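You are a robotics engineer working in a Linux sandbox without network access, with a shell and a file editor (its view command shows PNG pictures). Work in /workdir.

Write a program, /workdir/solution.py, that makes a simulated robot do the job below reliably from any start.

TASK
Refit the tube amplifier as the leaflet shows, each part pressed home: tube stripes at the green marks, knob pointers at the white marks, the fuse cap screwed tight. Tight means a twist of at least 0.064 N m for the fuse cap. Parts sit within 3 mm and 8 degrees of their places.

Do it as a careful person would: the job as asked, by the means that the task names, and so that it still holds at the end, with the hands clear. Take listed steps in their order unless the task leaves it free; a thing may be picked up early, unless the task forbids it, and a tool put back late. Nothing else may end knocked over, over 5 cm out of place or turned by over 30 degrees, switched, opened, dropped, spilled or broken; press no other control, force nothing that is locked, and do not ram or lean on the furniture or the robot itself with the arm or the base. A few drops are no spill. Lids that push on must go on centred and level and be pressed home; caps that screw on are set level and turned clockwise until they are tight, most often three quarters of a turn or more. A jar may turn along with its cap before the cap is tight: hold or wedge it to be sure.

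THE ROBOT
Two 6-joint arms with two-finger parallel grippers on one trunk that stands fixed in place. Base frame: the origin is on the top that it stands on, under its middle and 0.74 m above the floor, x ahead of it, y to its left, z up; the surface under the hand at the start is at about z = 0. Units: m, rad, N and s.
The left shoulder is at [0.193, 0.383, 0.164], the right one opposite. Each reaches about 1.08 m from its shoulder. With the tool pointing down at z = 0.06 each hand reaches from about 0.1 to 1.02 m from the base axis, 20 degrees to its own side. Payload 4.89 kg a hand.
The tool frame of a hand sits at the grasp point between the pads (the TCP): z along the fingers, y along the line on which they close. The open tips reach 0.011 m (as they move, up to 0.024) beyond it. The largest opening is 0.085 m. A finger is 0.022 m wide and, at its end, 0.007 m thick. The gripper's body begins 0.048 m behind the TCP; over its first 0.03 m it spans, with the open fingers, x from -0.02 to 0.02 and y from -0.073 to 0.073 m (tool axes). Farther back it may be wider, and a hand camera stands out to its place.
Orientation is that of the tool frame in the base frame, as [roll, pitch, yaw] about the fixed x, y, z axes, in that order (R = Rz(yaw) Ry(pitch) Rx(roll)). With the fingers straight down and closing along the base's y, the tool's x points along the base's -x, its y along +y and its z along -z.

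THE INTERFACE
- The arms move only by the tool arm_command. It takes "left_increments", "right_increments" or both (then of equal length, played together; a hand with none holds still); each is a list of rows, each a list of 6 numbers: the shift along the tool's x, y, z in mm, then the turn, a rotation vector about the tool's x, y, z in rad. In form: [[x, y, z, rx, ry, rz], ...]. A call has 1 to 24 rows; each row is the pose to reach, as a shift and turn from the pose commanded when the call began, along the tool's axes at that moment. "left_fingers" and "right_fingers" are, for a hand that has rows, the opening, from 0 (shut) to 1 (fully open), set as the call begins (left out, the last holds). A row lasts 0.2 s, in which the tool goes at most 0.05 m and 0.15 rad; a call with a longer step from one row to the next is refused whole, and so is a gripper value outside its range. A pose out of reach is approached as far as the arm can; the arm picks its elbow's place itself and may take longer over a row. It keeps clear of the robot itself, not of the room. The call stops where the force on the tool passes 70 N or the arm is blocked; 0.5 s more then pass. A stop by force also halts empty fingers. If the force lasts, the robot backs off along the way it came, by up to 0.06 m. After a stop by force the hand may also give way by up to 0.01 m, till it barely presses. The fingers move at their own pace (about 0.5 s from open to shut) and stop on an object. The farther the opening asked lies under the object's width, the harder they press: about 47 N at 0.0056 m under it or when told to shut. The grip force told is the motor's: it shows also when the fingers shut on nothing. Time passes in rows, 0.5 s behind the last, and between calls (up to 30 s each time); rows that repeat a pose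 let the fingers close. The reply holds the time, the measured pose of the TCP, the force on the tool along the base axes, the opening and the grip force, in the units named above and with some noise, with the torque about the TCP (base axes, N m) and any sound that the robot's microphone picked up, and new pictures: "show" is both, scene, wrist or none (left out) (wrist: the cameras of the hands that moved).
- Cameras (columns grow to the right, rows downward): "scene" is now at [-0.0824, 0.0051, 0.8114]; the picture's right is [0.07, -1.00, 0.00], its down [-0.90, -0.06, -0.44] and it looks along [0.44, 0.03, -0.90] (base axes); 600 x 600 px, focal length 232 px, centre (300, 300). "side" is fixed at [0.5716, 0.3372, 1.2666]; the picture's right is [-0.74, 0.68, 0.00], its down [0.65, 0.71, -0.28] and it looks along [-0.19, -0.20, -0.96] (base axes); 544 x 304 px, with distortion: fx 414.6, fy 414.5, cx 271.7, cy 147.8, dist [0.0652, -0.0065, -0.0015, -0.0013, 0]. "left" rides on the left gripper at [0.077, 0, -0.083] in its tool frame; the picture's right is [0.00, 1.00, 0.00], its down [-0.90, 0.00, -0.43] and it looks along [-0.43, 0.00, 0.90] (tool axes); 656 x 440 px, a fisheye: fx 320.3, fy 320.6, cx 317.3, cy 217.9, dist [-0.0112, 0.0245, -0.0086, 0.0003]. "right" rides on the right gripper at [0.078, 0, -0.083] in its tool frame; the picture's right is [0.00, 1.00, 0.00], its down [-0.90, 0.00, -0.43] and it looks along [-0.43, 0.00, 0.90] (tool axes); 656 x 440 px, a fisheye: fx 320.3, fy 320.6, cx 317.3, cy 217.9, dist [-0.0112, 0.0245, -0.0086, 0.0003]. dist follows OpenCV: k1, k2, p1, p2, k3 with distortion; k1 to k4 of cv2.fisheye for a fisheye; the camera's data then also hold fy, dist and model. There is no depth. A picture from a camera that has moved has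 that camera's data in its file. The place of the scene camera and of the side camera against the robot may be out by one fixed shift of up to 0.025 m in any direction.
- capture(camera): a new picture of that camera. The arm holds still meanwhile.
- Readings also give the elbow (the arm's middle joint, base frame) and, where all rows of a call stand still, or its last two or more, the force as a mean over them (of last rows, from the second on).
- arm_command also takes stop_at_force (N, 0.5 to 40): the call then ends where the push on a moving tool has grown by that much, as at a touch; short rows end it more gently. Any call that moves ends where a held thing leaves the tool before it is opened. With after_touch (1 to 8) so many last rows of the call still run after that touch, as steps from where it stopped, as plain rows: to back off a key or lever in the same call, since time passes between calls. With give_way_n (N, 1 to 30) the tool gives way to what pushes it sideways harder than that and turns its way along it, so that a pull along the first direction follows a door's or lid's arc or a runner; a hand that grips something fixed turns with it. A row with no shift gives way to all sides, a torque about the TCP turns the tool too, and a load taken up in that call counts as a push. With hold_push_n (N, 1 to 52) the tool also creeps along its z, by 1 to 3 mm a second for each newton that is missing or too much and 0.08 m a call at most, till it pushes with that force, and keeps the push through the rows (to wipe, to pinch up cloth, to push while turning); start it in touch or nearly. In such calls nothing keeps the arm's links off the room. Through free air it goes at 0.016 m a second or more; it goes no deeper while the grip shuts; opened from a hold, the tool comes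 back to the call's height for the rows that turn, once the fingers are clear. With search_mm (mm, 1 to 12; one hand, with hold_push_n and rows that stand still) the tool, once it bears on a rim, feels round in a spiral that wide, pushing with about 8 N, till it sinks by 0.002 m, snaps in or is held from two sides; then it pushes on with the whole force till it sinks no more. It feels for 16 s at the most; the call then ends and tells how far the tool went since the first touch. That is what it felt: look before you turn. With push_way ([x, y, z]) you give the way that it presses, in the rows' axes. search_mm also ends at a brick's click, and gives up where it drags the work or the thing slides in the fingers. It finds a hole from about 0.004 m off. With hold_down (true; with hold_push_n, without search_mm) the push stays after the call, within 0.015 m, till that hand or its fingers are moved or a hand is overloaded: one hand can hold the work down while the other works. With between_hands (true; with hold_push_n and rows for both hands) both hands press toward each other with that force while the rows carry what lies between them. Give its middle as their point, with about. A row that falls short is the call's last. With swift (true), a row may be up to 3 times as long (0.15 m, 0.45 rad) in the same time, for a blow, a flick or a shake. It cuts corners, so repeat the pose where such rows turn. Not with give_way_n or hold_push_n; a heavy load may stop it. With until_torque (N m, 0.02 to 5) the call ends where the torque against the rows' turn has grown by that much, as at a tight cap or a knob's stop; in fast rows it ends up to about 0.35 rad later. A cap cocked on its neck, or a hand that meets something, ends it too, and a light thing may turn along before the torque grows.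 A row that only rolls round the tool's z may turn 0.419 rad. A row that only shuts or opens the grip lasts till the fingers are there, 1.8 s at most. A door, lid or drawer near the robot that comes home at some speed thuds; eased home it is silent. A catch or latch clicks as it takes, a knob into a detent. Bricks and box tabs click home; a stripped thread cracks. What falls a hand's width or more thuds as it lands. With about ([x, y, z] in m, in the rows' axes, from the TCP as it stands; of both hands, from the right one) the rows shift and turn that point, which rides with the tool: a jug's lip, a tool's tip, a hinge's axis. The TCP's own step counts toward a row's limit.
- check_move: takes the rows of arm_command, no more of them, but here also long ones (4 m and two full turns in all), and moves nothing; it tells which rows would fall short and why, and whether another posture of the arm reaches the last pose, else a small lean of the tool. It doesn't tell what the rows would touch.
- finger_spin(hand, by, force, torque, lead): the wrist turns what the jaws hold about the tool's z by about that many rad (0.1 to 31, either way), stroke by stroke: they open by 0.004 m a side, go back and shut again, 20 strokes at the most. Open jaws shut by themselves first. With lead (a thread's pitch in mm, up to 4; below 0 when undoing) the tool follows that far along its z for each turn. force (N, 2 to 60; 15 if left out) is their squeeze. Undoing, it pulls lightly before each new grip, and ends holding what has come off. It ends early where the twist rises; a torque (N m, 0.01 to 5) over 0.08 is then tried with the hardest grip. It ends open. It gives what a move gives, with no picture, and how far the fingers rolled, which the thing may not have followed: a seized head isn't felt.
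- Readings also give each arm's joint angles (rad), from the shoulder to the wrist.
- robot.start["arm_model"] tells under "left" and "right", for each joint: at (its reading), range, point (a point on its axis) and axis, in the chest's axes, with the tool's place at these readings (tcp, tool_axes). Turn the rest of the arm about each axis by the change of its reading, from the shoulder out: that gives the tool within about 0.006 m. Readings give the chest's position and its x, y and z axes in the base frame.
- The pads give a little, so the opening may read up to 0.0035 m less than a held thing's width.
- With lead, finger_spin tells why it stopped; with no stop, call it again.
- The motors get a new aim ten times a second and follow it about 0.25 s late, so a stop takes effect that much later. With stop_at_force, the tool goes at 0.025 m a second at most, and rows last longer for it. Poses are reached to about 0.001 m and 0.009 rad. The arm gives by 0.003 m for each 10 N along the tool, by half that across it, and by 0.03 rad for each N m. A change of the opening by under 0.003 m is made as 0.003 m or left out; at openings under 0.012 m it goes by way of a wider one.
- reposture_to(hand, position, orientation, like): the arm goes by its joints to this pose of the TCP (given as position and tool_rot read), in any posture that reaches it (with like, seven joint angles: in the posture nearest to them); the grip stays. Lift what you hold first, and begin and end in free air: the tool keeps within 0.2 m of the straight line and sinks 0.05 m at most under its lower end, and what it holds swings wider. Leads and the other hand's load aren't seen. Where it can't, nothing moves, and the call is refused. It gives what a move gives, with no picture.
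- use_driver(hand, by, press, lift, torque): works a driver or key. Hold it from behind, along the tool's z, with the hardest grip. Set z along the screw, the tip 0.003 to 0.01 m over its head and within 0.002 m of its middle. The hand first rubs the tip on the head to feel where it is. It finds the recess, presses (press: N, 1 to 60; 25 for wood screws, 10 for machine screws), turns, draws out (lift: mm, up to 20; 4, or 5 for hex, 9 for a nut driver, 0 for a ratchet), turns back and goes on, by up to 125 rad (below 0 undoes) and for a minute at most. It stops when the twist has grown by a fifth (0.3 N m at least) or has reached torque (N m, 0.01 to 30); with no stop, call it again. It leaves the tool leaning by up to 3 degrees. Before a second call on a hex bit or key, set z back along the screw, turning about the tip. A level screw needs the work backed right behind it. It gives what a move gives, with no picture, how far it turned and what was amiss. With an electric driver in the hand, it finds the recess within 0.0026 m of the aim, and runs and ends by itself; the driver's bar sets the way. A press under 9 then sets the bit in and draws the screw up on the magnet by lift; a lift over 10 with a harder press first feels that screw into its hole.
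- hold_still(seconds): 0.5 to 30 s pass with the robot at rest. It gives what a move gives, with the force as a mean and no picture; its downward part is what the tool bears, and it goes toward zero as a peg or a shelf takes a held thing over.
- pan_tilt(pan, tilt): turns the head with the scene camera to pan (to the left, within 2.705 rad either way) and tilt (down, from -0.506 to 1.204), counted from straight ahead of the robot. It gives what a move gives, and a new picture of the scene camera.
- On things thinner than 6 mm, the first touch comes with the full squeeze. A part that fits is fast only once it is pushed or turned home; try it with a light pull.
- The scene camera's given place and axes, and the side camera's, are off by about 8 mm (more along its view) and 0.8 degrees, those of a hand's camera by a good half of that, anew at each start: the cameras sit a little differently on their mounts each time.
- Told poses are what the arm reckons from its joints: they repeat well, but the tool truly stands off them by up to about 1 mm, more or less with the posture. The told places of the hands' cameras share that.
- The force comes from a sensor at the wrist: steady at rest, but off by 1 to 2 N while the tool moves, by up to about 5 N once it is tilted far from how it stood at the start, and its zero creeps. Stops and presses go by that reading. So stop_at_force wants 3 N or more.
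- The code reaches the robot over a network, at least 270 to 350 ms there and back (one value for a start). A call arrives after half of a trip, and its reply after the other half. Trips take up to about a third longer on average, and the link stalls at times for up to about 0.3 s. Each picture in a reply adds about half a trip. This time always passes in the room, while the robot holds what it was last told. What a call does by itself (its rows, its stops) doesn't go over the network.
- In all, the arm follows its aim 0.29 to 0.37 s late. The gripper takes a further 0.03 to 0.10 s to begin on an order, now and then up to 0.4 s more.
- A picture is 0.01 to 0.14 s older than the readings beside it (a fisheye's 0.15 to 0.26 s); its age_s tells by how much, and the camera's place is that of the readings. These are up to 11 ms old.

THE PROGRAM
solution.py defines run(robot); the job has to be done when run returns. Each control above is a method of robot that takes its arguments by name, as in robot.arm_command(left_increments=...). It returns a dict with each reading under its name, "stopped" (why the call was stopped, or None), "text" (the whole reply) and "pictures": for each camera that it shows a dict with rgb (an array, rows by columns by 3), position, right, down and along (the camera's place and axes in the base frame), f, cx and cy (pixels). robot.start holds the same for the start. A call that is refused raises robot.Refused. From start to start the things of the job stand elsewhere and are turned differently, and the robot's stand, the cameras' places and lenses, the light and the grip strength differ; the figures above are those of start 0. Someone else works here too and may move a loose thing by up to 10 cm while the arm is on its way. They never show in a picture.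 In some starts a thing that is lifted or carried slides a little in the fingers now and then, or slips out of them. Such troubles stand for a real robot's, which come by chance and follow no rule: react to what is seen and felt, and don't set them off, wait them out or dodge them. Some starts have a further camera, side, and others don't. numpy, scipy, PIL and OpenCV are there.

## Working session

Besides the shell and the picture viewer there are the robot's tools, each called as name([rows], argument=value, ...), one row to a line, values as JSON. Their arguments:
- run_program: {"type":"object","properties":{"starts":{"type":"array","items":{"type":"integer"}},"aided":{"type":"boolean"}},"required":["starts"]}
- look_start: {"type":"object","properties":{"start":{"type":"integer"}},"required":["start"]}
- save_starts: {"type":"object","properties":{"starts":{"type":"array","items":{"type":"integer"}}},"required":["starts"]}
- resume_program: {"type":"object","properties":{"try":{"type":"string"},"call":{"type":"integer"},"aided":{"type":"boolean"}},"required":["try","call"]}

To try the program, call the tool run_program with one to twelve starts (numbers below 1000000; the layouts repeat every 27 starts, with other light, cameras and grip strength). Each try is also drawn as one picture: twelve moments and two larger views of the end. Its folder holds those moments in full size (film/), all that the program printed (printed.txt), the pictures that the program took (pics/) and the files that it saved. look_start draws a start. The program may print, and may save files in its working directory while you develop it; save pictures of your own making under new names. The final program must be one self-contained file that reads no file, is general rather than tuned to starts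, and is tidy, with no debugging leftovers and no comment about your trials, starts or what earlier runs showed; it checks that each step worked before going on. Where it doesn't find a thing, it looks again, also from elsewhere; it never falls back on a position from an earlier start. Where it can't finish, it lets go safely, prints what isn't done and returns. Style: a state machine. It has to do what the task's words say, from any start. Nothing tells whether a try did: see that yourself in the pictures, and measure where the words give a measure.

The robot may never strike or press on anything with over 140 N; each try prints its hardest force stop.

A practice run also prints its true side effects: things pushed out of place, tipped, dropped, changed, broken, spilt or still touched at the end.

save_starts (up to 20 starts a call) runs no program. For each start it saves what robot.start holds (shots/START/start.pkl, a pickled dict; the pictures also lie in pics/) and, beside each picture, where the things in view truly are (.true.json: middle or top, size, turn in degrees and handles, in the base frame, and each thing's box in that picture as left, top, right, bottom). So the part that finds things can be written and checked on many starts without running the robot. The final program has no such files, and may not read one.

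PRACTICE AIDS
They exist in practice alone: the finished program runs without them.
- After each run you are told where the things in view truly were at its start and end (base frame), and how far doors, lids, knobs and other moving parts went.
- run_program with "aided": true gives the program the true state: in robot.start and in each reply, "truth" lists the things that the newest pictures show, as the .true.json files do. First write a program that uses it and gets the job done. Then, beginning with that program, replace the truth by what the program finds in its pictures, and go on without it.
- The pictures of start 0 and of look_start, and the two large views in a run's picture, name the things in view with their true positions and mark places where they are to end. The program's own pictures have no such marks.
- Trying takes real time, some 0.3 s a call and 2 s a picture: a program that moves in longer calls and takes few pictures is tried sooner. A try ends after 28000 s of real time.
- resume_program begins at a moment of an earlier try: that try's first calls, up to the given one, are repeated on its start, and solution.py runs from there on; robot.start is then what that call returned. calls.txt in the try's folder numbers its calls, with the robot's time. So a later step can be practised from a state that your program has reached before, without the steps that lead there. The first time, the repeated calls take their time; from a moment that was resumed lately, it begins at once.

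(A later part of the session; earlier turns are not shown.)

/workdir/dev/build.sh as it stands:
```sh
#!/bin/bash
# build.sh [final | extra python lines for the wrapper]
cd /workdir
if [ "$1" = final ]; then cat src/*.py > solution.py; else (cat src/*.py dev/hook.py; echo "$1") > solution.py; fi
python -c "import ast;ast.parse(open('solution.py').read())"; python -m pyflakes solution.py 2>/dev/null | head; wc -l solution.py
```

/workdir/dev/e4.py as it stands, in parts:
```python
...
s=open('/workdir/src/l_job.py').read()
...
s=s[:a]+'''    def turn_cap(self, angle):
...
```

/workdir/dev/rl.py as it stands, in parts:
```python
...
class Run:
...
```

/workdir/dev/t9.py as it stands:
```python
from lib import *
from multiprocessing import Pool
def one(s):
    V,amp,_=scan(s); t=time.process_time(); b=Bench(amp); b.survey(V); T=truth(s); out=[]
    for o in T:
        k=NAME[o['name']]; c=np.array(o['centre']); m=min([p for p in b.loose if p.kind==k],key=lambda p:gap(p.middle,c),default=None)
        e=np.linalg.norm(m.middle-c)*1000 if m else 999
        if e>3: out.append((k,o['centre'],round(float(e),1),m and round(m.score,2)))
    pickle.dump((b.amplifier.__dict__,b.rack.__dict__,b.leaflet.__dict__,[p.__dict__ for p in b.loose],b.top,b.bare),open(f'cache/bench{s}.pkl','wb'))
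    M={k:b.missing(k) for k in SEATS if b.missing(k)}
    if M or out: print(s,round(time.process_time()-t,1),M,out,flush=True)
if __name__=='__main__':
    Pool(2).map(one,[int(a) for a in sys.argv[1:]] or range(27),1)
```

```bash
cd /workdir/dev; cat > t72.py <<'E'
from rl import *
for d in sorted(glob.glob('/workdir/runs/023*')):
    R=Run(os.path.basename(d)); k=[k for k,s in enumerate(R.snaps) if s[1]=='SCREW'][0]; a,b=R.snaps[k][0],R.snaps[k+1][0]
    h='left' if 'left_increments' in R.calls[b][1] else 'right'
    ns=[n for n in range(a+1,b+1) if 'hold_push_n' in R.calls[n][1]]
    z=[R.calls[n][2][h+'_position'][2]*1000 for n in ns]
    print(d[-7:],h[0],'z',np.round(z[::9],1),np.round(z[8::9],1))
    print('    ',' | '.join(f"{np.degrees(R.calls[n][2][h+'_tool_rot'][2]):.1f} T{R.calls[n][2][h+'_wrist_torque'][2]} F{R.calls[n][2][h+'_ft_force']} g{R.calls[n][2][h+'_grasp_force']}" for n in range(b-2,b+1)))
E
python t72.py
```

```text
start28 l z [106.2 105.7 105.  105.4 104.6 103.7 103. ] [105.8 105.4 104.5 105.1 103.9 103.1]
     -72.9 T0.03 F[-1.4, 0.9, 7.0] g45.4 | -85.4 T0.09 F[-1.3, 0.6, 4.5] g45.7 | -89.5 T0.1 F[-0.5, 0.7, 4.7] g46.2
start30 r z [107.5 107.1 107.2 105.7 105.7 104.7 105.1] [106.8 106.6 106.5 105.2 105.1 104.6]
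     -10.3 T0.09 F[-0.2, -5.0, 3.7] g55.7 | -22.8 T0.22 F[-0.2, -5.2, 3.4] g55.5 | -27.0 T0.2 F[2.4, -3.8, 3.1] g55.8
start31 r z [107.7 106.1 106.8 105.3 105.2 104.  104.1] [107.3 105.9 106.2 104.9 104.4 103.7]
     -0.2 T0.07 F[-1.0, -4.8, 6.1] g47.6 | -12.6 T0.25 F[0.4, -4.6, 3.2] g47.0 | -16.5 T0.43 F[0.9, -4.0, 2.8] g48.0
start33 r z [104.6 104.5 103.5 103.7 102.3 101.9 101.5] [103.8 104.2 103.1 103.  102.  101.8]
     -0.1 T0.07 F[-0.2, -1.1, 2.8] g39.6 | -12.7 T0.19 F[0.5, -0.8, 2.9] g39.6 | -16.6 T0.2 F[0.2, -1.6, 2.6] g39.5
start34 l z [106.7 105.3 105.8 104.7 104.5 103.5 102.9] [105.8 105.1 105.4 104.1 103.9 103. ]
     -72.6 T0.06 F[0.8, -1.8, 4.3] g44.3 | -85.1 T0.12 F[0.4, 1.6, 5.2] g43.4 | -89.4 T0.15 F[0.2, 0.7, 5.2] g44.0
start36 l z [109.3 109.2 107.9 107.7 106.2 106.7 106.2] [108.8 108.6 107.2 107.1 105.9 106.3]
     -72.8 T0.07 F[-5.0, 1.7, 8.4] g59.4 | -85.5 T0.11 F[-0.7, 0.4, 2.6] g60.0 | -89.6 T0.12 F[-0.7, 0.4, 2.3] g59.6
start38 r z [107.9 107.6 107.3 106.5 105.5 105.5 104.8] [107.4 107.  106.7 106.  105.  104.9]
     -0.3 T0.04 F[-1.5, -0.7, 5.6] g59.0 | -12.7 T0.13 F[-1.3, -0.6, 6.7] g58.6 | -17.2 T0.11 F[-0.5, -3.7, 3.9] g58.8
start39 l z [105.4 105.1 104.9 104.4 104.2 103.9 103.3] [104.6 104.8 104.5 104.2 103.9 103.6]
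     -72.3 T0.03 F[-2.8, 1.1, 3.1] g59.1 | -85.0 T0.11 F[0.0, 1.6, 5.0] g59.3 | -89.0 T0.12 F[-0.6, 1.0, 5.5] g59.9
start44 r z [106.1 105.3 104.9 105.1 103.7 104.  102.6] [105.6 105.  104.2 104.5 103.5 103.4]
     -10.0 T0.09 F[-1.7, -1.4, 5.7] g46.5 | -22.2 T0.36 F[-0.2, -1.4, 2.9] g47.0 | -26.6 T0.26 F[-0.4, -3.7, 4.0] g47.0
start47 r z [105.8 105.2 105.  104.7 104.5 104.2 103.9] [105.3 105.  104.6 104.3 103.9 103.8]
     -2.5 T0.05 F[-1.3, -2.1, 3.0] g41.8 | -15.5 T0.1 F[-1.9, -1.7, 4.0] g41.8 | -19.4 T0.1 F[-0.7, -1.0, 3.3] g41.8
start48 l z [105.4 105.3 105.1 104.6 103.5 103.5 102.4] [104.9 104.8 104.8 104.2 103.  103. ]
     -85.7 T0.1 F[-0.4, 1.0, 2.7] g52.6 | -98.2 T0.24 F[-0.3, 0.8, 3.0] g52.7 | -102.2 T0.24 F[-0.8, 0.5, 2.8] g52.5
start52 r z [105.8 106.4 104.8 103.9 103.5 102.5 102.1] [105.3 105.9 103.7 103.1 103.1 101.8]
     7.4 T0.07 F[-2.0, -1.7, 5.6] g61.0 | -5.6 T0.13 F[-1.6, -1.5, 2.3] g60.9 | -9.4 T0.26 F[-1.6, -0.7, 3.0] g60.5
```

View /workdir/runs/023_start47/film.png

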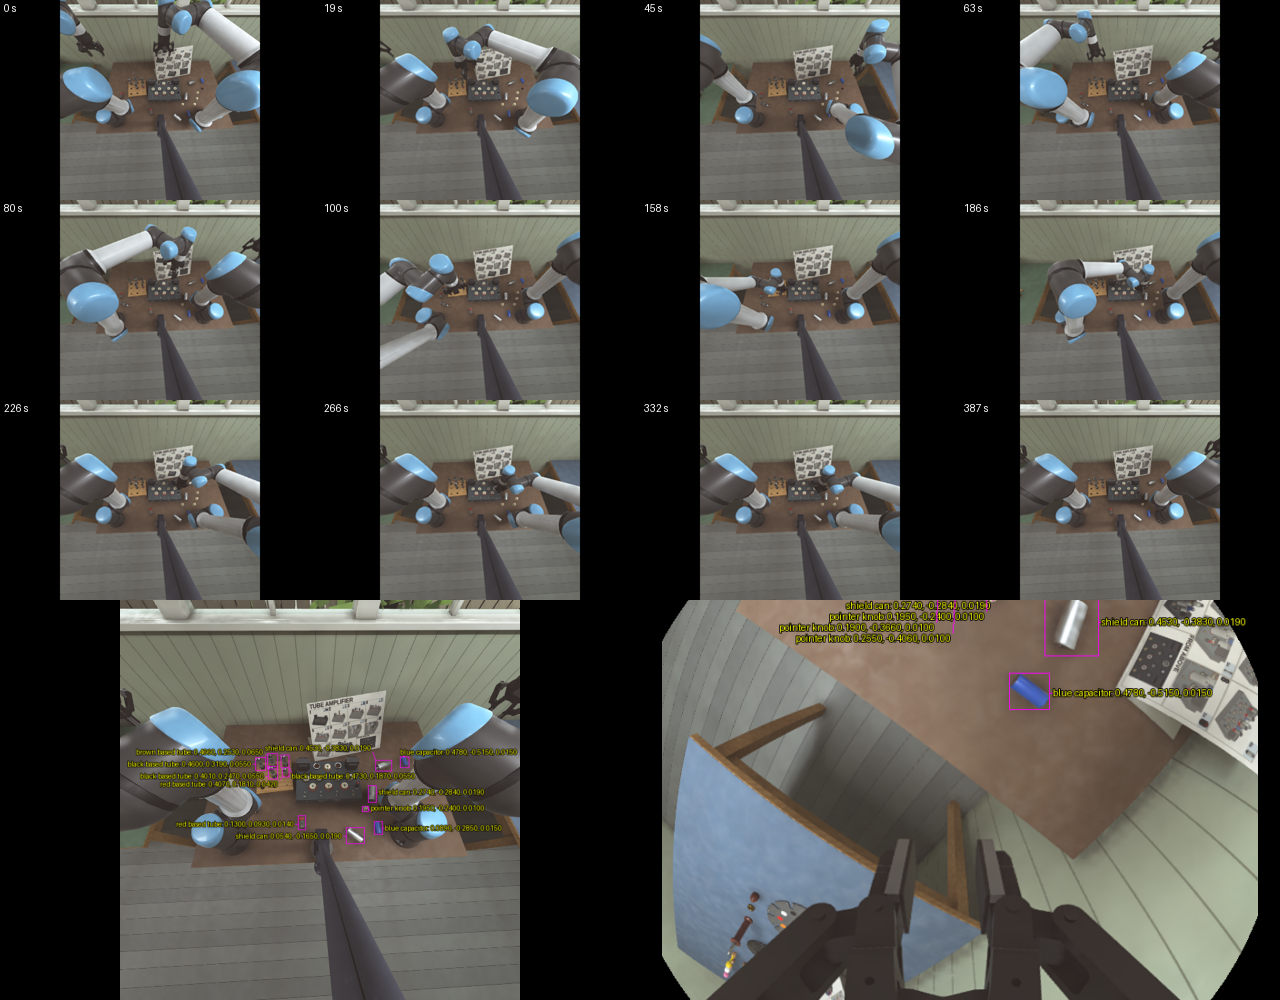

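```bash
cd /workdir/dev; export OMP_NUM_THREADS=1 OPENBLAS_NUM_THREADS=1; cp -r cache ../bak/cache_1229; time timeout 560 python t9.py
```

```text
6 22.7 {} [('black tube', [0.462, 0.254, 0.015], 5.2, 0.41), ('knob', [0.214, -0.297, 0.01], 3.3, 0.53)]
11 41.8 {} [('red tube', [0.397, 0.244, 0.033], 5.3, 0.41)]
15 30.4 {} [('black tube', [0.525, 0.402, 0.015], 3.4, 0.53)]
19 26.9 {} [('knob', [0.121, -0.278, 0.01], 3.3, 0.49)]
real	6m17.082s
user	11m57.642s
sys	0m3.833s
```

```bash
cd /workdir/dev; export OMP_NUM_THREADS=1 OPENBLAS_NUM_THREADS=1; ps aux | grep -c "[t]9.py"; timeout 1500 python dry.py 1 5 7 9 16 17 18 19 21 22 24 11 > /tmp/dry1.txt 2>&1; cat /tmp/dry1.txt | cut -c1-400
```

```text
0
1 cpu41 t1468 n642 {'PASS_OVER': 9} [] 
5 cpu48 t1543 n669 {'PASS_OVER': 12} [] 
7 cpu44 t1539 n662 {'PASS_OVER': 10} [] 
9 cpu40 t1670 n698 {'PASS_OVER': 11, 'SET_DOWN': 2} [] 
17 cpu26 t1527 n664 {'PASS_OVER': 11, 'SET_DOWN': 1} [] 
16 cpu51 t1664 n700 {'PASS_OVER': 13, 'SET_DOWN': 1} [] 
18 cpu33 t1538 n656 {'PASS_OVER': 10} [] 
19 cpu41 t1587 n687 {'PASS_OVER': 13, 'SET_DOWN': 3} [] 
21 cpu35 t1587 n670 {'PASS_OVER': 10} [] 
24 cpu33 t1496 n649 {'PASS_OVER': 10} [] 
22 cpu54 t1567 n671 {'PASS_OVER': 10} [] 
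11 cpu57 t1733 n727 {'PASS_OVER': 15, 'SET_DOWN': 1} [] 
```

```bash
cd /workdir; cat src/c_parts.py; sed -n 1,58p src/b_solids.py
```

```text
# ---------------------------------------------------------------- the parts

class Shape:
    """A body of revolution with a colour that tells it from the others.

    Its outline runs from foot to top as (height, radius, colour from there on), in mm."""

    def __init__(self, telling, outline):
        self.telling = telling
        self.length = outline[-1][0] * MM
        self.heights = np.array([row[0] for row in outline]) * MM - self.length / 2
        self.radii = np.array([row[1] for row in outline]) * MM
        self.colours = [row[2] for row in outline[:-1]]
        self.radius = self.radii.max()
        self.corners = np.stack([self.radii, 0 * self.radii, self.heights], -1)
        self.slopes = unit(np.diff(self.corners, axis=0))
        self.normals = np.cross(Y, self.slopes)

    def radius_at(self, height):
        return np.interp(height, self.heights, self.radii, left=0.0, right=0.0)

    def support(self, rise):
        """The height of the middle over what the part rests on, when its axis rises by this angle."""
        rise = np.asarray(rise)[..., None]
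        return (self.radii * np.abs(np.cos(rise)) - self.heights * np.sin(rise)).max(-1)

    @property
    def resting_rise(self):
        rises = np.radians(np.arange(-10, 10, 0.25))
        return rises[np.argmin(self.support(rises))]


def tube(colour, base, glass, dome):
    pins = [(0, 0, None), (0, 4, None), (2, 10, None), (14, 10, colour), (14, base[1], colour)]
    return Shape(colour, pins + [(*corner, "glass") for corner in [base] + glass] + [(*corner, "dome") for corner in dome] + [(dome[-1][0], 0, None)])


SHAPES = {
    "brown tube": tube("brown", (34, 16.4), [(35.3, 15.2), (66, 20.8), (76.5, 21.9), (94, 15.9)], [(107.9, 13.6), (115, 10.3), (117, 5)]),
    "black tube": tube("black", (30.5, 15.5), [(32, 15.1)], [(87.9, 14.7), (94.8, 11.2), (97.3, 5)]),
    "red tube": tube("red", (27.4, 14.3), [(28.6, 13.5)], [(63.6, 12.7), (69.4, 9.9), (71.3, 4.5)]),
    "capacitor": Shape("blue", [(0, 0, "blue"), (0, 13.4, "blue"), (1, 14.4, "blue"), (59, 14.4, "blue"), (60, 13.4, "blue"), (61.2, 11.5, None), (61.2, 0, None)]),
    "shield can": Shape("metal", [(0, 0, None), (0, 18.2, "metal"), (0, 19, "metal"), (76, 19, "metal"), (81.6, 17, "mirror"), (81.6, 7.8, None), (81.6, 0, None)]),
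    "fuse": Shape("metal", [(0, 0, "metal"), (0, 3.0, "metal"), (32, 3.0, "metal"), (32, 0, None)]),
    "fuse cap": Shape("red", [(0, 0, "black"), (0, 9.6, "black"), (26.3, 9.6, "black"), (26.3, 5, "red"), (26.3, 0, None)]),
    "knob": Shape("cream", [(0, 0, "cream"), (0, 14.6, "cream"), (1.5, 14.6, "cream"), (4, 11.2, "cream"), (19, 10.2, "cream"), (19, 0, None)]),
}


@dataclass(eq=False)
class Part:
    """A part with its middle and its axis from foot to top.

    mark is the way that its stripe or pointer faces, once seen; blank lists the ways in which it was not found;
    certainty sums up how clearly its ends were told apart."""
    kind: str
    middle: np.ndarray
    axis: np.ndarray
    mark: np.ndarray = None
    blank: np.ndarray = field(default_factory=lambda: np.zeros((0, 3)))
    certainty: float = 0.0
    score: float = 0.0

    @property
    def shape(self):
        return SHAPES[self.kind]

    def at(self, height):
        """The point of the axis at this height over the foot."""
        return self.middle + (height - self.shape.length / 2) * self.axis

    @property
    def is_upright(self):
        return self.axis[2] > 0.95

    @property
    def is_on_end(self):
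        return abs(self.axis[2]) > 0.95

    @property
    def floor(self):
        """The height of its lowest point."""
        return self.middle[2] - self.shape.support(elevation(self.axis))

    @property
    def marked_side(self):
        """The way that the mark faces, or else the side that has been looked at least."""
        if self.mark is not None:
            return self.mark
        sides = level(np.radians(np.arange(0, 360, 10))) @ frame_about(self.axis).T
        return sides[np.exp(5 * sides @ self.blank.T).sum(1).argmin()]

    def reversed(self):
        return replace(self, axis=-self.axis, certainty=-self.certainty)

    def moved(self, pose):
        """The part in the base frame, when it is given in the frame of a tool with this pose."""
        return replace(self, middle=pose(self.middle), axis=pose.axes @ self.axis, blank=self.blank @ pose.axes.T,
                       mark=None if self.mark is None else pose.axes @ self.mark)

    def relative(self, pose):
        """The part in the frame of a tool with this pose."""
        return self.moved(Pose(pose.hand, -pose.axes.T @ pose.position, pose.axes.T))

    def solids(self):
        s = self.shape
        return [Cylinder(self.middle + a * self.axis, self.middle + b * self.axis, max(r, t))
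                for a, b, r, t in zip(s.heights, s.heights[1:], s.radii, s.radii[1:]) if b - a > 2.5 * MM]


def settled(kind, place, floor, axis):
    """A part with this axis that rests on a floor of this height."""
    return Part(kind, at_height(place, floor + SHAPES[kind].support(elevation(axis))), axis)


def standing(kind, place, floor):
    return settled(kind, place, floor, Z)


def grip_width(load):
    """How wide the pads stand when they hold a part that lies so in the tool's frame."""
    heights = np.linspace(-0.5, 0.5, 60) * load.shape.length
    x, _, z = (load.middle + heights[:, None] * load.axis).T
    outside = np.maximum(np.abs(x) - 11 * MM, np.abs(z - 4.5 * MM) - 18 * MM)
    return 2 * load.shape.radius_at(heights[outside <= max(outside.min(), 0)]).max()


# ---------------------------------------------------------------- solids

@dataclass
class Frame:
    """Where a thing stands on the table: its origin and its heading."""
    origin: np.ndarray
    angle: float

    def __call__(self, local):
        return self.origin + np.asarray(local, float) @ turn(Z, self.angle).T

    def local(self, points):
        return (points - self.origin) @ turn(Z, self.angle)

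    def box(self, low, high):
        """The box between two corners that are given in this frame, in mm."""
        low, high = np.array(low) * MM, np.array(high) * MM
        return Box(self((low + high) / 2), turn(Z, self.angle), np.abs(high - low) / 2)


@dataclass
class Box:
    middle: np.ndarray
    axes: np.ndarray
    half: np.ndarray

    def distance(self, points):
        beyond = np.abs((points - self.middle) @ self.axes) - self.half
        return np.linalg.norm(np.maximum(beyond, 0), axis=-1) + np.minimum(beyond.max(-1), 0)

    def skin(self):
        corners = np.stack(np.meshgrid(*[np.linspace(-1, 1, 5)] * 3), -1).reshape(-1, 3)
        return self.middle + (corners * self.half) @ self.axes.T


@dataclass
class Cylinder:
    start: np.ndarray
    end: np.ndarray
    radius: float

    def distance(self, points):
        axis, offset = unit(self.end - self.start), points - (self.start + self.end) / 2
        along = offset @ axis
        out = np.linalg.norm(offset - along[..., None] * axis, axis=-1) - self.radius
        past = np.abs(along) - np.linalg.norm(self.end - self.start) / 2
        return np.hypot(np.maximum(out, 0), np.maximum(past, 0)) + np.minimum(np.maximum(out, past), 0)

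    def skin(self, rings=6):
        circle = level(np.linspace(0, 2 * np.pi, 12, endpoint=False)) @ frame_about(self.end - self.start).T
        return (np.linspace(self.start, self.end, rings)[:, None] + self.radius * circle).reshape(-1, 3)


def clear_of(solids):
    """A test that tells which points these solids leave in sight of an eye."""
    def in_sight(points, eye):
```

```bash
cd /workdir; cp -r src bak/src_1229_1425; dev/build.sh; tail -3 solution.py
```

```text
2526 solution.py
    except Exception: LOG('!! ' + traceback.format_exc()); raise
    finally: save()
```

run_program(starts=[55,59,61,63,65,70,71,72,73,75,76,78])

```text
start 55: the program ran to its end; ended at 2190 s after 902 calls; force stops 0; side effects: none; picture: runs/024_start55/film.png
truly, at the start (base frame, m): cartridge fuse middle [0.361, 0.369, 0.02], turned -112.0 degrees; brown based tube middle [0.508, 0.379, 0.065], turned -92.0 degrees; blue capacitor middle [0.132, -0.303, 0.015], turned 173.0 degrees; blue capacitor middle [0.448, -0.204, 0.015], turned -156.0 degrees; black based tube middle [0.533, 0.44, 0.055], turned -142.0 degrees; black based tube middle [0.483, 0.318, 0.055], turned -100.0 degrees; black based tube middle [0.447, 0.404, 0.055], turned -77.0 degrees; black based tube middle [0.254, 0.437, 0.015], turned 24.0 degrees; red based tube middle [0.472, 0.465, 0.042], turned -87.0 degrees; shield can middle [0.511, -0.059, 0.019], turned 125.0 degrees; red based tube middle [0.422, 0.343, 0.042], turned -147.0 degrees; shield can middle [0.556, -0.266, 0.019], turned 62.0 degrees; red based tube middle [0.267, 0.355, 0.014], turned 98.0 degrees; shield can middle [0.419, -0.303, 0.019], turned -28.0 degrees; pointer knob middle [0.256,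 -0.156, 0.01], turned -81.0 degrees; pointer knob middle [0.279, -0.362, 0.01], turned 169.0 degrees
truly, at the end (base frame, m): brown based tube middle [0.422, 0.05, 0.116], turned -89.0 degrees; blue capacitor middle [0.428, -0.008, 0.086], turned -40.0 degrees; blue capacitor middle [0.428, 0.108, 0.086], turned 50.0 degrees; black based tube middle [0.354, 0.002, 0.106], turned -93.0 degrees; black based tube middle [0.354, 0.098, 0.106], turned -90.0 degrees; black based tube middle [0.354, -0.066, 0.106], turned -89.0 degrees; black based tube middle [0.354, 0.166, 0.106], turned -90.0 degrees; red based tube middle [0.304, -0.032, 0.093], turned -90.0 degrees; shield can middle [0.304, 0.132, 0.097], turned 1.0 degrees; red based tube middle [0.304, 0.05, 0.093], turned -92.0 degrees; shield can middle [0.304, -0.032, 0.097], turned 1.0 degrees; red based tube middle [0.304, 0.132, 0.093], turned -90.0 degrees; shield can middle [0.304, 0.05, 0.097], turned 1.0 degrees; pointer knob middle [0.256, 0.091, 0.069], turned -90.0 degrees; pointer knob middle [0.256, 0.009, 0.069], turned -90.0 degrees; pointer knob middle [0.256, -0.074, 0.069], turned -90.0 degrees

start 59: the program ran to its end; ended at 2017 s after 786 calls; force stops 0; side effects: none; picture: runs/024_start59/film.png
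truly, at the start (base frame, m): cartridge fuse middle [0.244, 0.283, 0.02], turned -85.0 degrees; brown based tube middle [0.37, 0.359, 0.065], turned -65.0 degrees; blue capacitor middle [0.405, -0.183, 0.015], turned 109.0 degrees; blue capacitor middle [0.645, -0.235, 0.015], turned 101.0 degrees; black based tube middle [0.49, 0.446, 0.015], turned -19.0 degrees; black based tube middle [0.376, 0.293, 0.055], turned -73.0 degrees; black based tube middle [0.305, 0.354, 0.055], turned -50.0 degrees; black based tube middle [0.268, 0.526, 0.015], turned 122.0 degrees; red based tube middle [0.379, 0.544, 0.014], turned 42.0 degrees; shield can middle [0.519, -0.284, 0.019], turned -140.0 degrees; red based tube middle [0.31, 0.288, 0.042], turned -120.0 degrees; shield can middle [0.558, -0.206, 0.019], turned 177.0 degrees; red based tube middle [0.239, 0.349, 0.042], turned -77.0 degrees; shield can middle [0.491, -0.422, 0.019], turned -24.0 degrees; pointer knob middle [0.201, -0.035, 0.01], turned 85.0 degrees; pointer knob middle [0.341, -0.186, 0.01], turned 168.0 degrees
truly, at the end (base frame, m): brown based tube middle [0.422, 0.05, 0.116], turned -89.0 degrees; blue capacitor middle [0.428, -0.008, 0.086], turned -50.0 degrees; blue capacitor middle [0.428, 0.108, 0.086], turned 49.0 degrees; black based tube middle [0.354, 0.166, 0.106], turned -91.0 degrees; black based tube middle [0.354, 0.002, 0.106], turned -90.0 degrees; black based tube middle [0.354, -0.066, 0.106], turned -94.0 degrees; black based tube middle [0.354, 0.098, 0.106], turned -89.0 degrees; red based tube middle [0.304, 0.132, 0.093], turned -90.0 degrees; shield can middle [0.304, 0.05, 0.097], turned 0.0 degrees; red based tube middle [0.304, 0.05, 0.093], turned -91.0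 degrees; shield can middle [0.304, -0.032, 0.097], turned 0.0 degrees; red based tube middle [0.304, -0.032, 0.093], turned -90.0 degrees; shield can middle [0.304, 0.132, 0.097], turned 0.0 degrees; pointer knob middle [0.256, 0.009, 0.069], turned -91.0 degrees; pointer knob middle [0.256, 0.174, 0.069], turned -89.0 degrees; pointer knob middle [0.256, -0.074, 0.069], turned -91.0 degrees

start 61: the program ran to its end; ended at 1826 s after 721 calls; force stops 0; side effects: none; picture: runs/024_start61/film.png
truly, at the start (base frame, m): cartridge fuse middle [0.247, 0.294, 0.02], turned -99.0 degrees; brown based tube middle [0.541, 0.28, 0.02], turned -126.0 degrees; blue capacitor middle [0.379, -0.376, 0.015], turned -55.0 degrees; blue capacitor middle [0.412, -0.197, 0.015], turned 38.0 degrees; black based tube middle [0.571, 0.44, 0.015], turned 145.0 degrees; black based tube middle [0.378, 0.273, 0.055], turned -87.0 degrees; black based tube middle [0.323, 0.349, 0.055], turned -64.0 degrees; black based tube middle [0.325, 0.522, 0.015], turned 119.0 degrees; red based tube middle [0.333, 0.414, 0.042], turned -74.0 degrees; shield can middle [0.592, -0.434, 0.019], turned 31.0 degrees; red based tube middle [0.312, 0.284, 0.042], turned -134.0 degrees; shield can middle [0.515, -0.24, 0.019], turned 119.0 degrees; red based tube middle [0.258, 0.359, 0.042], turned -91.0 degrees; shield can middle [0.481, -0.408, 0.019], turned -88.0 degrees; pointer knob middle [0.243, -0.188, 0.01], turned 103.0 degrees; pointer knob middle [0.118, -0.165, 0.01], turned 41.0 degrees
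truly, at the end (base frame, m): brown based tube middle [0.422, 0.05, 0.116], turned -92.0 degrees; blue capacitor middle [0.428, 0.108, 0.086], turned 50.0 degrees; blue capacitor middle [0.428, -0.008, 0.086], turned -49.0 degrees; black based tube middle [0.354, 0.166, 0.106], turned -89.0 degrees; black based tube middle [0.353, -0.066, 0.106], turned -89.0 degrees; black based tube middle [0.354, 0.002, 0.106], turned -89.0 degrees; black based tube middle [0.354, 0.098, 0.106], turned -89.0 degrees; red based tube middle [0.304, 0.05, 0.093], turned -90.0 degrees; shield can middle [0.304, -0.032, 0.097], turned 0.0 degrees; red based tube middle [0.304, 0.132, 0.093], turned -91.0 degrees; shield can middle [0.304, 0.132, 0.097], turned 0.0 degrees; red based tube middle [0.304, -0.032, 0.093], turned -90.0 degrees; shield can middle [0.304, 0.05, 0.097], turned -1.0 degrees; pointer knob middle [0.256, 0.091, 0.069], turned -91.0 degrees; pointer knob middle [0.256, 0.009, 0.069], turned -91.0 degrees; pointer knob middle [0.255, -0.074, 0.069], turned -91.0 degrees

start 63: the program ran to its end; ended at 2355 s after 906 calls; force stops 0; side effects: none; picture: runs/024_start63/film.png
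truly, at the start (base frame, m): cartridge fuse middle [0.284, 0.299, 0.02], turned -90.0 degrees; brown based tube middle [0.563, 0.393, 0.02], turned -123.0 degrees; blue capacitor middle [0.42, -0.182, 0.015], turned -35.0 degrees; blue capacitor middle [0.478, -0.271, 0.015], turned -123.0 degrees; black based tube middle [0.472, 0.547, 0.015], turned -161.0 degrees; black based tube middle [0.474, 0.292, 0.015], turned 155.0 degrees; black based tube middle [0.35, 0.365, 0.055], turned -55.0 degrees; black based tube middle [0.284, 0.431, 0.055], turned -105.0 degrees; red based tube middle [0.337, 0.496, 0.014], turned 84.0 degrees; shield can middle [0.078, -0.24, 0.019], turned 29.0 degrees; red based tube middle [0.35, 0.299, 0.042], turned -125.0 degrees; shield can middle [0.468, -0.46, 0.019], turned 36.0 degrees; red based tube middle [0.284, 0.365, 0.042], turned -82.0 degrees; shield can middle [0.646, -0.204, 0.019], turned 40.0 degrees; pointer knob middle [0.188, -0.092, 0.01], turned 165.0 degrees; pointer knob middle [0.25, -0.315, 0.01], turned 178.0 degrees
truly, at the end (base frame, m): brown based tube middle [0.422, 0.05, 0.116], turned -90.0 degrees; blue capacitor middle [0.428, -0.008, 0.086], turned -50.0 degrees; blue capacitor middle [0.428, 0.108, 0.087], turned 51.0 degrees; black based tube middle [0.354, 0.166, 0.106], turned -89.0 degrees; black based tube middle [0.354, -0.066, 0.106], turned -89.0 degrees; black based tube middle [0.354, 0.098, 0.106], turned -89.0 degrees; black based tube middle [0.354, 0.002, 0.106], turned -90.0 degrees; red based tube middle [0.304, 0.132, 0.093], turned -90.0 degrees; shield can middle [0.304, 0.132, 0.097], turned 0.0 degrees; red based tube middle [0.304, 0.05, 0.093], turned -90.0 degrees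; shield can middle [0.304, 0.05, 0.097], turned 0.0 degrees; red based tube middle [0.304, -0.032, 0.093], turned -90.0 degrees; shield can middle [0.304, -0.032, 0.097], turned 0.0 degrees; pointer knob middle [0.256, 0.091, 0.069], turned -90.0 degrees; pointer knob middle [0.256, -0.074, 0.069], turned -90.0 degrees; pointer knob middle [0.256, 0.009, 0.069], turned -90.0 degrees

start 65: the program ran to its end; ended at 2601 s after 1020 calls; force stops 0; side effects: none; picture: runs/024_start65/film.png
truly, at the start (base frame, m): cartridge fuse middle [0.284, 0.299, 0.02], turned -90.0 degrees; brown based tube middle [0.519, 0.346, 0.02], turned 129.0 degrees; blue capacitor middle [0.408, -0.253, 0.015], turned 71.0 degrees; blue capacitor middle [0.564, -0.256, 0.015], turned 64.0 degrees; black based tube middle [0.56, 0.491, 0.015], turned -141.0 degrees; black based tube middle [0.466, 0.244, 0.016], turned -78.0 degrees; black based tube middle [0.35, 0.365, 0.055], turned -55.0 degrees; black based tube middle [0.239, 0.511, 0.015], turned 97.0 degrees; red based tube middle [0.446, 0.55, 0.014], turned 134.0 degrees; shield can middle [0.112, -0.202, 0.019], turned 163.0 degrees; red based tube middle [0.397, 0.244, 0.033], turned 140.0 degrees; shield can middle [0.536, -0.059, 0.019], turned -160.0 degrees; red based tube middle [0.284, 0.365, 0.042], turned -82.0 degrees; shield can middle [0.49, -0.365, 0.019], turned -77.0 degrees; pointer knob middle [0.189, -0.108, 0.01], turned -82.0 degrees; pointer knob middle [0.205, -0.23, 0.01], turned 24.0 degrees
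truly, at the end (base frame, m): brown based tube middle [0.422, 0.05, 0.116], turned -90.0 degrees; blue capacitor middle [0.428, 0.108, 0.086], turned 51.0 degrees; blue capacitor middle [0.428, -0.008, 0.087], turned -171.0 degrees; black based tube middle [0.354, 0.166, 0.106], turned -90.0 degrees; black based tube middle [0.354, 0.002, 0.106], turned -89.0 degrees; black based tube middle [0.354, -0.066, 0.106], turned -89.0 degrees; black based tube middle [0.354, 0.098, 0.106], turned -89.0 degrees; red based tube middle [0.304, 0.132, 0.093], turned -90.0 degrees; shield can middle [0.304, -0.032, 0.097], turned 0.0 degrees; red based tube middle [0.304, -0.032, 0.093], turned -90.0 degrees; shield can middle [0.304, 0.132, 0.097], turned 0.0 degrees; red based tube middle [0.304, 0.05, 0.093], turned -92.0 degrees; shield can middle [0.304, 0.05, 0.097], turned 0.0 degrees; pointer knob middle [0.256, 0.174, 0.069], turned -91.0 degrees; pointer knob middle [0.256, 0.091, 0.069], turned -91.0 degrees; pointer knob middle [0.256, 0.009, 0.069], turned -90.0 degrees

start 70: the program ran to its end; ended at 2016 s after 772 calls; force stops 0; side effects: none; picture: runs/024_start70/film.png
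truly, at the start (base frame, m): cartridge fuse middle [0.278, 0.182, 0.02], turned -88.0 degrees; brown based tube middle [0.408, 0.252, 0.065], turned -68.0 degrees; blue capacitor middle [0.414, -0.307, 0.015], turned 63.0 degrees; blue capacitor middle [0.434, -0.404, 0.015], turned 119.0 degrees; black based tube middle [0.45, 0.423, 0.015], turned 52.0 degrees; black based tube middle [0.41, 0.186, 0.055], turned -76.0 degrees; black based tube middle [0.342, 0.25, 0.055], turned -53.0 degrees; black based tube middle [0.27, 0.389, 0.015], turned 42.0 degrees; red based tube middle [0.34, 0.316, 0.042], turned -63.0 degrees; shield can middle [0.357, -0.426, 0.019], turned 70.0 degrees; red based tube middle [0.344, 0.184, 0.042], turned -123.0 degrees; shield can middle [0.497, -0.295, 0.019], turned -121.0 degrees; red based tube middle [0.164, 0.156, 0.014], turned 144.0 degrees; shield can middle [0.508, -0.198, 0.019], turned 74.0 degrees; pointer knob middle [0.089, -0.077, 0.01], turned -139.0 degrees; pointer knob middle [0.131, -0.279, 0.01], turned -6.0 degrees
truly, at the end (base frame, m): brown based tube middle [0.422, -0.05, 0.116], turned -90.0 degrees; blue capacitor middle [0.428, -0.108, 0.086], turned -51.0 degrees; blue capacitor middle [0.428, 0.008, 0.086], turned 51.0 degrees; black based tube middle [0.354, -0.002, 0.106], turned -90.0 degrees; black based tube middle [0.354, -0.098, 0.106], turned -89.0 degrees; black based tube middle [0.354, -0.166, 0.106], turned -89.0 degrees; black based tube middle [0.354, 0.066, 0.106], turned -90.0 degrees; red based tube middle [0.304, -0.132, 0.093], turned -90.0 degrees; shield can middle [0.304, 0.032, 0.097], turned 0.0 degrees; red based tube middle [0.304, -0.05, 0.093], turned -90.0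 degrees; shield can middle [0.304, -0.05, 0.097], turned 0.0 degrees; red based tube middle [0.304, 0.032, 0.093], turned -91.0 degrees; shield can middle [0.304, -0.132, 0.097], turned -3.0 degrees; pointer knob middle [0.256, 0.074, 0.069], turned -90.0 degrees; pointer knob middle [0.256, -0.174, 0.069], turned -90.0 degrees; pointer knob middle [0.256, -0.091, 0.069], turned -90.0 degrees

start 71: the program ran to its end; ended at 1979 s after 779 calls; force stops 0; side effects: none; picture: runs/024_start71/film.png
truly, at the start (base frame, m): cartridge fuse middle [0.277, 0.243, 0.02], turned -90.0 degrees; brown based tube middle [0.409, 0.308, 0.065], turned -70.0 degrees; blue capacitor middle [0.136, -0.209, 0.015], turned -125.0 degrees; blue capacitor middle [0.577, -0.321, 0.015], turned -101.0 degrees; black based tube middle [0.502, 0.392, 0.015], turned -154.0 degrees; black based tube middle [0.564, 0.247, 0.015], turned -114.0 degrees; black based tube middle [0.343, 0.308, 0.055], turned -55.0 degrees; black based tube middle [0.266, 0.479, 0.015], turned 15.0 degrees; red based tube middle [0.343, 0.374, 0.042], turned -65.0 degrees; shield can middle [0.517, 0.024, 0.019], turned -121.0 degrees; red based tube middle [0.343, 0.242, 0.042], turned -125.0 degrees; shield can middle [0.463, -0.354, 0.019], turned -9.0 degrees; red based tube middle [0.277, 0.309, 0.042], turned -82.0 degrees; shield can middle [0.446, -0.458, 0.019], turned 139.0 degrees; pointer knob middle [0.161, -0.138, 0.01], turned -62.0 degrees; pointer knob middle [0.312, -0.357, 0.01], turned -98.0 degrees
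truly, at the end (base frame, m): brown based tube middle [0.422, 0.0, 0.116], turned -90.0 degrees; blue capacitor middle [0.428, -0.058, 0.087], turned -50.0 degrees; blue capacitor middle [0.428, 0.058, 0.086], turned 49.0 degrees; black based tube middle [0.354, 0.048, 0.106], turned -90.0 degrees; black based tube middle [0.354, 0.116, 0.106], turned -90.0 degrees; black based tube middle [0.354, -0.116, 0.106], turned -89.0 degrees; black based tube middle [0.354, -0.048, 0.106], turned -90.0 degrees; red based tube middle [0.304, -0.082, 0.093], turned -90.0 degrees; shield can middle [0.304, -0.082, 0.097], turned 0.0 degrees; red based tube middle [0.304, 0.0, 0.093], turned -90.0 degrees; shield can middle [0.304, 0.0, 0.097], turned 0.0 degrees; red based tube middle [0.304, 0.082, 0.093], turned -80.0 degrees; shield can middle [0.304, 0.082, 0.097], turned 0.0 degrees; pointer knob middle [0.256, 0.041, 0.069], turned -90.0 degrees; pointer knob middle [0.255, -0.124, 0.069], turned -90.0 degrees; pointer knob middle [0.256, 0.124, 0.069], turned -92.0 degrees

start 72: the program ran to its end; ended at 2130 s after 848 calls; force stops 0; side effects: none; picture: runs/024_start72/film.png
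truly, at the start (base frame, m): cartridge fuse middle [0.245, 0.275, 0.02], turned -86.0 degrees; brown based tube middle [0.477, 0.371, 0.02], turned 169.0 degrees; blue capacitor middle [0.564, -0.235, 0.015], turned -46.0 degrees; blue capacitor middle [0.457, -0.199, 0.015], turned 36.0 degrees; black based tube middle [0.476, 0.479, 0.015], turned -47.0 degrees; black based tube middle [0.53, 0.238, 0.015], turned -128.0 degrees; black based tube middle [0.306, 0.346, 0.055], turned -51.0 degrees; black based tube middle [0.235, 0.406, 0.055], turned -101.0 degrees; red based tube middle [0.301, 0.411, 0.042], turned -61.0 degrees; shield can middle [0.126, -0.082, 0.019], turned 50.0 degrees; red based tube middle [0.311, 0.28, 0.042], turned -121.0 degrees; shield can middle [0.468, -0.323, 0.019], turned 93.0 degrees; red based tube middle [0.24, 0.341, 0.042], turned -78.0 degrees; shield can middle [0.37, -0.384, 0.019], turned 132.0 degrees; pointer knob middle [0.279, -0.17, 0.01], turned -101.0 degrees; pointer knob middle [0.277, -0.264, 0.01], turned 171.0 degrees
truly, at the end (base frame, m): brown based tube middle [0.422, 0.05, 0.116], turned -89.0 degrees; blue capacitor middle [0.428, 0.108, 0.086], turned 50.0 degrees; blue capacitor middle [0.428, -0.008, 0.086], turned -50.0 degrees; black based tube middle [0.354, 0.002, 0.106], turned -90.0 degrees; black based tube middle [0.354, 0.098, 0.106], turned -90.0 degrees; black based tube middle [0.354, -0.066, 0.106], turned -90.0 degrees; black based tube middle [0.354, 0.166, 0.106], turned -89.0 degrees; red based tube middle [0.304, 0.05, 0.093], turned -91.0 degrees; shield can middle [0.304, 0.05, 0.097], turned 0.0 degrees; red based tube middle [0.304, 0.132, 0.093], turned -90.0 degrees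; shield can middle [0.304, -0.032, 0.097], turned 0.0 degrees; red based tube middle [0.304, -0.032, 0.093], turned -91.0 degrees; shield can middle [0.304, 0.132, 0.097], turned 0.0 degrees; pointer knob middle [0.256, 0.174, 0.069], turned -89.0 degrees; pointer knob middle [0.256, 0.091, 0.069], turned -91.0 degrees; pointer knob middle [0.256, -0.074, 0.069], turned -90.0 degrees

start 73: the program ran to its end; ended at 2010 s after 787 calls; force stops 0; side effects: none; picture: runs/024_start73/film.png
truly, at the start (base frame, m): cartridge fuse middle [0.257, 0.249, 0.02], turned -98.0 degrees; brown based tube middle [0.469, 0.23, 0.02], turned -178.0 degrees; blue capacitor middle [0.267, -0.445, 0.015], turned 101.0 degrees; blue capacitor middle [0.576, -0.282, 0.015], turned 86.0 degrees; black based tube middle [0.511, 0.34, 0.015], turned -39.0 degrees; black based tube middle [0.512, 0.147, 0.015], turned 56.0 degrees; black based tube middle [0.331, 0.305, 0.055], turned -63.0 degrees; black based tube middle [0.275, 0.379, 0.055], turned -113.0 degrees; red based tube middle [0.34, 0.371, 0.042], turned -73.0 degrees; shield can middle [0.387, -0.402, 0.019], turned 173.0 degrees; red based tube middle [0.323, 0.24, 0.042], turned -133.0 degrees; shield can middle [0.437, -0.322, 0.019], turned -37.0 degrees; red based tube middle [0.266, 0.314, 0.042], turned -90.0 degrees; shield can middle [0.377, -0.525, 0.019], turned 22.0 degrees; pointer knob middle [0.181, -0.219, 0.01], turned -11.0 degrees; pointer knob middle [0.121, -0.278, 0.01], turned -85.0 degrees
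truly, at the end (base frame, m): brown based tube middle [0.422, -0.05, 0.116], turned -90.0 degrees; blue capacitor middle [0.428, 0.008, 0.086], turned 52.0 degrees; blue capacitor middle [0.428, -0.108, 0.086], turned -50.0 degrees; black based tube middle [0.354, -0.002, 0.106], turned -91.0 degrees; black based tube middle [0.354, 0.066, 0.106], turned -90.0 degrees; black based tube middle [0.354, -0.098, 0.106], turned -90.0 degrees; black based tube middle [0.354, -0.166, 0.106], turned -90.0 degrees; red based tube middle [0.304, -0.05, 0.093], turned -90.0 degrees; shield can middle [0.304, -0.05, 0.097], turned 0.0 degrees; red based tube middle [0.304, 0.032, 0.093], turned -90.0 degrees; shield can middle [0.304, 0.032, 0.097], turned 0.0 degrees; red based tube middle [0.304, -0.132, 0.093], turned -90.0 degrees; shield can middle [0.304, -0.132, 0.097], turned 0.0 degrees; pointer knob middle [0.256, 0.074, 0.069], turned -90.0 degrees; pointer knob middle [0.256, -0.174, 0.069], turned -91.0 degrees; pointer knob middle [0.256, -0.009, 0.069], turned -91.0 degrees

start 75: the program ran to its end; ended at 2101 s after 825 calls; force stops 0; side effects: none; picture: runs/024_start75/film.png
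truly, at the start (base frame, m): cartridge fuse middle [0.275, 0.282, 0.02], turned -90.0 degrees; brown based tube middle [0.511, 0.41, 0.02], turned -84.0 degrees; blue capacitor middle [0.57, -0.265, 0.015], turned -120.0 degrees; blue capacitor middle [0.366, -0.207, 0.015], turned 39.0 degrees; black based tube middle [0.533, 0.513, 0.015], turned 153.0 degrees; black based tube middle [0.529, 0.336, 0.015], turned -20.0 degrees; black based tube middle [0.341, 0.348, 0.055], turned -55.0 degrees; black based tube middle [0.27, 0.497, 0.015], turned -114.0 degrees; red based tube middle [0.37, 0.529, 0.014], turned -76.0 degrees; shield can middle [0.304, -0.369, 0.019], turned -86.0 degrees; red based tube middle [0.341, 0.282, 0.042], turned -125.0 degrees; shield can middle [0.524, -0.097, 0.019], turned -174.0 degrees; red based tube middle [0.275, 0.348, 0.042], turned -82.0 degrees; shield can middle [0.615, -0.383, 0.019], turned -54.0 degrees; pointer knob middle [0.26, -0.175, 0.01], turned -38.0 degrees; pointer knob middle [0.094, -0.175, 0.01], turned 20.0 degrees
truly, at the end (base frame, m): brown based tube middle [0.422, 0.05, 0.116], turned -90.0 degrees; blue capacitor middle [0.428, 0.108, 0.086], turned 50.0 degrees; blue capacitor middle [0.428, -0.009, 0.087], turned -51.0 degrees; black based tube middle [0.354, 0.166, 0.106], turned -89.0 degrees; black based tube middle [0.354, 0.098, 0.106], turned -90.0 degrees; black based tube middle [0.354, -0.066, 0.106], turned -89.0 degrees; black based tube middle [0.354, 0.002, 0.106], turned -90.0 degrees; red based tube middle [0.304, 0.132, 0.093], turned -90.0 degrees; shield can middle [0.304, -0.032, 0.097], turned 6.0 degrees; red based tube middle [0.304, 0.05, 0.093], turned -90.0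 degrees; shield can middle [0.304, 0.132, 0.097], turned 0.0 degrees; red based tube middle [0.304, -0.032, 0.093], turned -91.0 degrees; shield can middle [0.304, 0.05, 0.097], turned 0.0 degrees; pointer knob middle [0.256, 0.174, 0.069], turned -90.0 degrees; pointer knob middle [0.256, 0.091, 0.069], turned -91.0 degrees; pointer knob middle [0.256, -0.074, 0.069], turned -90.0 degrees

start 76: the program ran to its end; ended at 3225 s after 1140 calls; force stops 0; side effects: none; picture: runs/024_start76/film.png
truly, at the start (base frame, m): cartridge fuse middle [0.25, 0.285, 0.02], turned -89.0 degrees; brown based tube middle [0.522, 0.252, 0.02], turned 168.0 degrees; blue capacitor middle [0.18, -0.072, 0.015], turned 93.0 degrees; blue capacitor middle [0.354, -0.365, 0.015], turned -124.0 degrees; black based tube middle [0.628, 0.378, 0.015], turned 111.0 degrees; black based tube middle [0.382, 0.288, 0.055], turned -77.0 degrees; black based tube middle [0.314, 0.352, 0.055], turned -54.0 degrees; black based tube middle [0.294, 0.485, 0.015], turned 60.0 degrees; red based tube middle [0.313, 0.418, 0.042], turned -64.0 degrees; shield can middle [0.4, -0.264, 0.019], turned -36.0 degrees; red based tube middle [0.316, 0.286, 0.042], turned -124.0 degrees; shield can middle [0.534, -0.089, 0.019], turned -32.0 degrees; red based tube middle [0.248, 0.351, 0.042], turned -81.0 degrees; shield can middle [0.597, -0.339, 0.019], turned 172.0 degrees; pointer knob middle [0.212, -0.193, 0.01], turned 32.0 degrees; pointer knob middle [0.1, -0.282, 0.01], turned -33.0 degrees
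truly, at the end (base frame, m): cartridge fuse middle [0.25, 0.285, 0.02], turned -89.0 degrees; brown based tube middle [0.422, 0.05, 0.116], turned -90.0 degrees; blue capacitor middle [0.428, -0.008, 0.086], turned -58.0 degrees; blue capacitor middle [0.428, 0.108, 0.086], turned 50.0 degrees; black based tube middle [0.354, 0.166, 0.106], turned -90.0 degrees; black based tube middle [0.354, -0.066, 0.106], turned -90.0 degrees; black based tube middle [0.354, 0.002, 0.106], turned -90.0 degrees; black based tube middle [0.354, 0.098, 0.106], turned -90.0 degrees; red based tube middle [0.304, 0.05, 0.093], turned -92.0 degrees; shield can middle [0.4, -0.264, 0.019], turned -36.0 degrees; red based tube middle [0.304, 0.132, 0.093], turned -90.0 degrees; shield can middle [0.534, -0.089, 0.019], turned -32.0 degrees; red based tube middle [0.304, -0.032, 0.093], turned -90.0 degrees; shield can middle [0.304, 0.132, 0.097], turned -6.0 degrees; pointer knob middle [0.212, -0.193, 0.01], turned 32.0 degrees; pointer knob middle [0.1, -0.282, 0.01], turned -33.0 degrees

start 78: the program ran to its end; ended at 2182 s after 778 calls; force stops 0; side effects: none; picture: runs/024_start78/film.png
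truly, at the start (base frame, m): cartridge fuse middle [0.269, 0.275, 0.02], turned -81.0 degrees; brown based tube middle [0.389, 0.361, 0.065], turned -61.0 degrees; blue capacitor middle [0.173, -0.265, 0.015], turned -173.0 degrees; blue capacitor middle [0.1, -0.07, 0.015], turned 101.0 degrees; black based tube middle [0.538, 0.399, 0.015], turned 92.0 degrees; black based tube middle [0.497, 0.283, 0.015], turned -29.0 degrees; black based tube middle [0.324, 0.35, 0.055], turned -46.0 degrees; black based tube middle [0.249, 0.406, 0.055], turned -96.0 degrees; red based tube middle [0.398, 0.527, 0.014], turned 119.0 degrees; shield can middle [0.536, -0.123, 0.019], turned -178.0 degrees; red based tube middle [0.334, 0.285, 0.042], turned -116.0 degrees; shield can middle [0.336, -0.361, 0.019], turned -26.0 degrees; red based tube middle [0.259, 0.34, 0.042], turned -73.0 degrees; shield can middle [0.466, -0.21, 0.019], turned 4.0 degrees; pointer knob middle [0.182, -0.133, 0.01], turned 54.0 degrees; pointer knob middle [0.248, -0.209, 0.01], turned -129.0 degrees
truly, at the end (base frame, m): cartridge fuse middle [0.269, 0.275, 0.02], turned -81.0 degrees; brown based tube middle [0.422, 0.05, 0.116], turned -89.0 degrees; blue capacitor middle [0.428, 0.108, 0.087], turned 50.0 degrees; blue capacitor middle [0.428, -0.008, 0.086], turned -50.0 degrees; black based tube middle [0.354, 0.166, 0.106], turned -89.0 degrees; black based tube middle [0.354, 0.098, 0.106], turned -90.0 degrees; black based tube middle [0.354, 0.002, 0.106], turned -86.0 degrees; black based tube middle [0.295, 0.43, 0.035], turned -61.0 degrees; red based tube middle [0.398, 0.527, 0.014], turned 119.0 degrees; shield can middle [0.536, -0.123, 0.019], turned -178.0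 degrees; red based tube middle [0.334, 0.285, 0.042], turned -116.0 degrees; shield can middle [0.336, -0.361, 0.019], turned -26.0 degrees; red based tube middle [0.259, 0.34, 0.042], turned -73.0 degrees; shield can middle [0.466, -0.21, 0.019], turned 4.0 degrees; pointer knob middle [0.182, -0.133, 0.01], turned 54.0 degrees; pointer knob middle [0.248, -0.209, 0.01], turned -129.0 degrees
```

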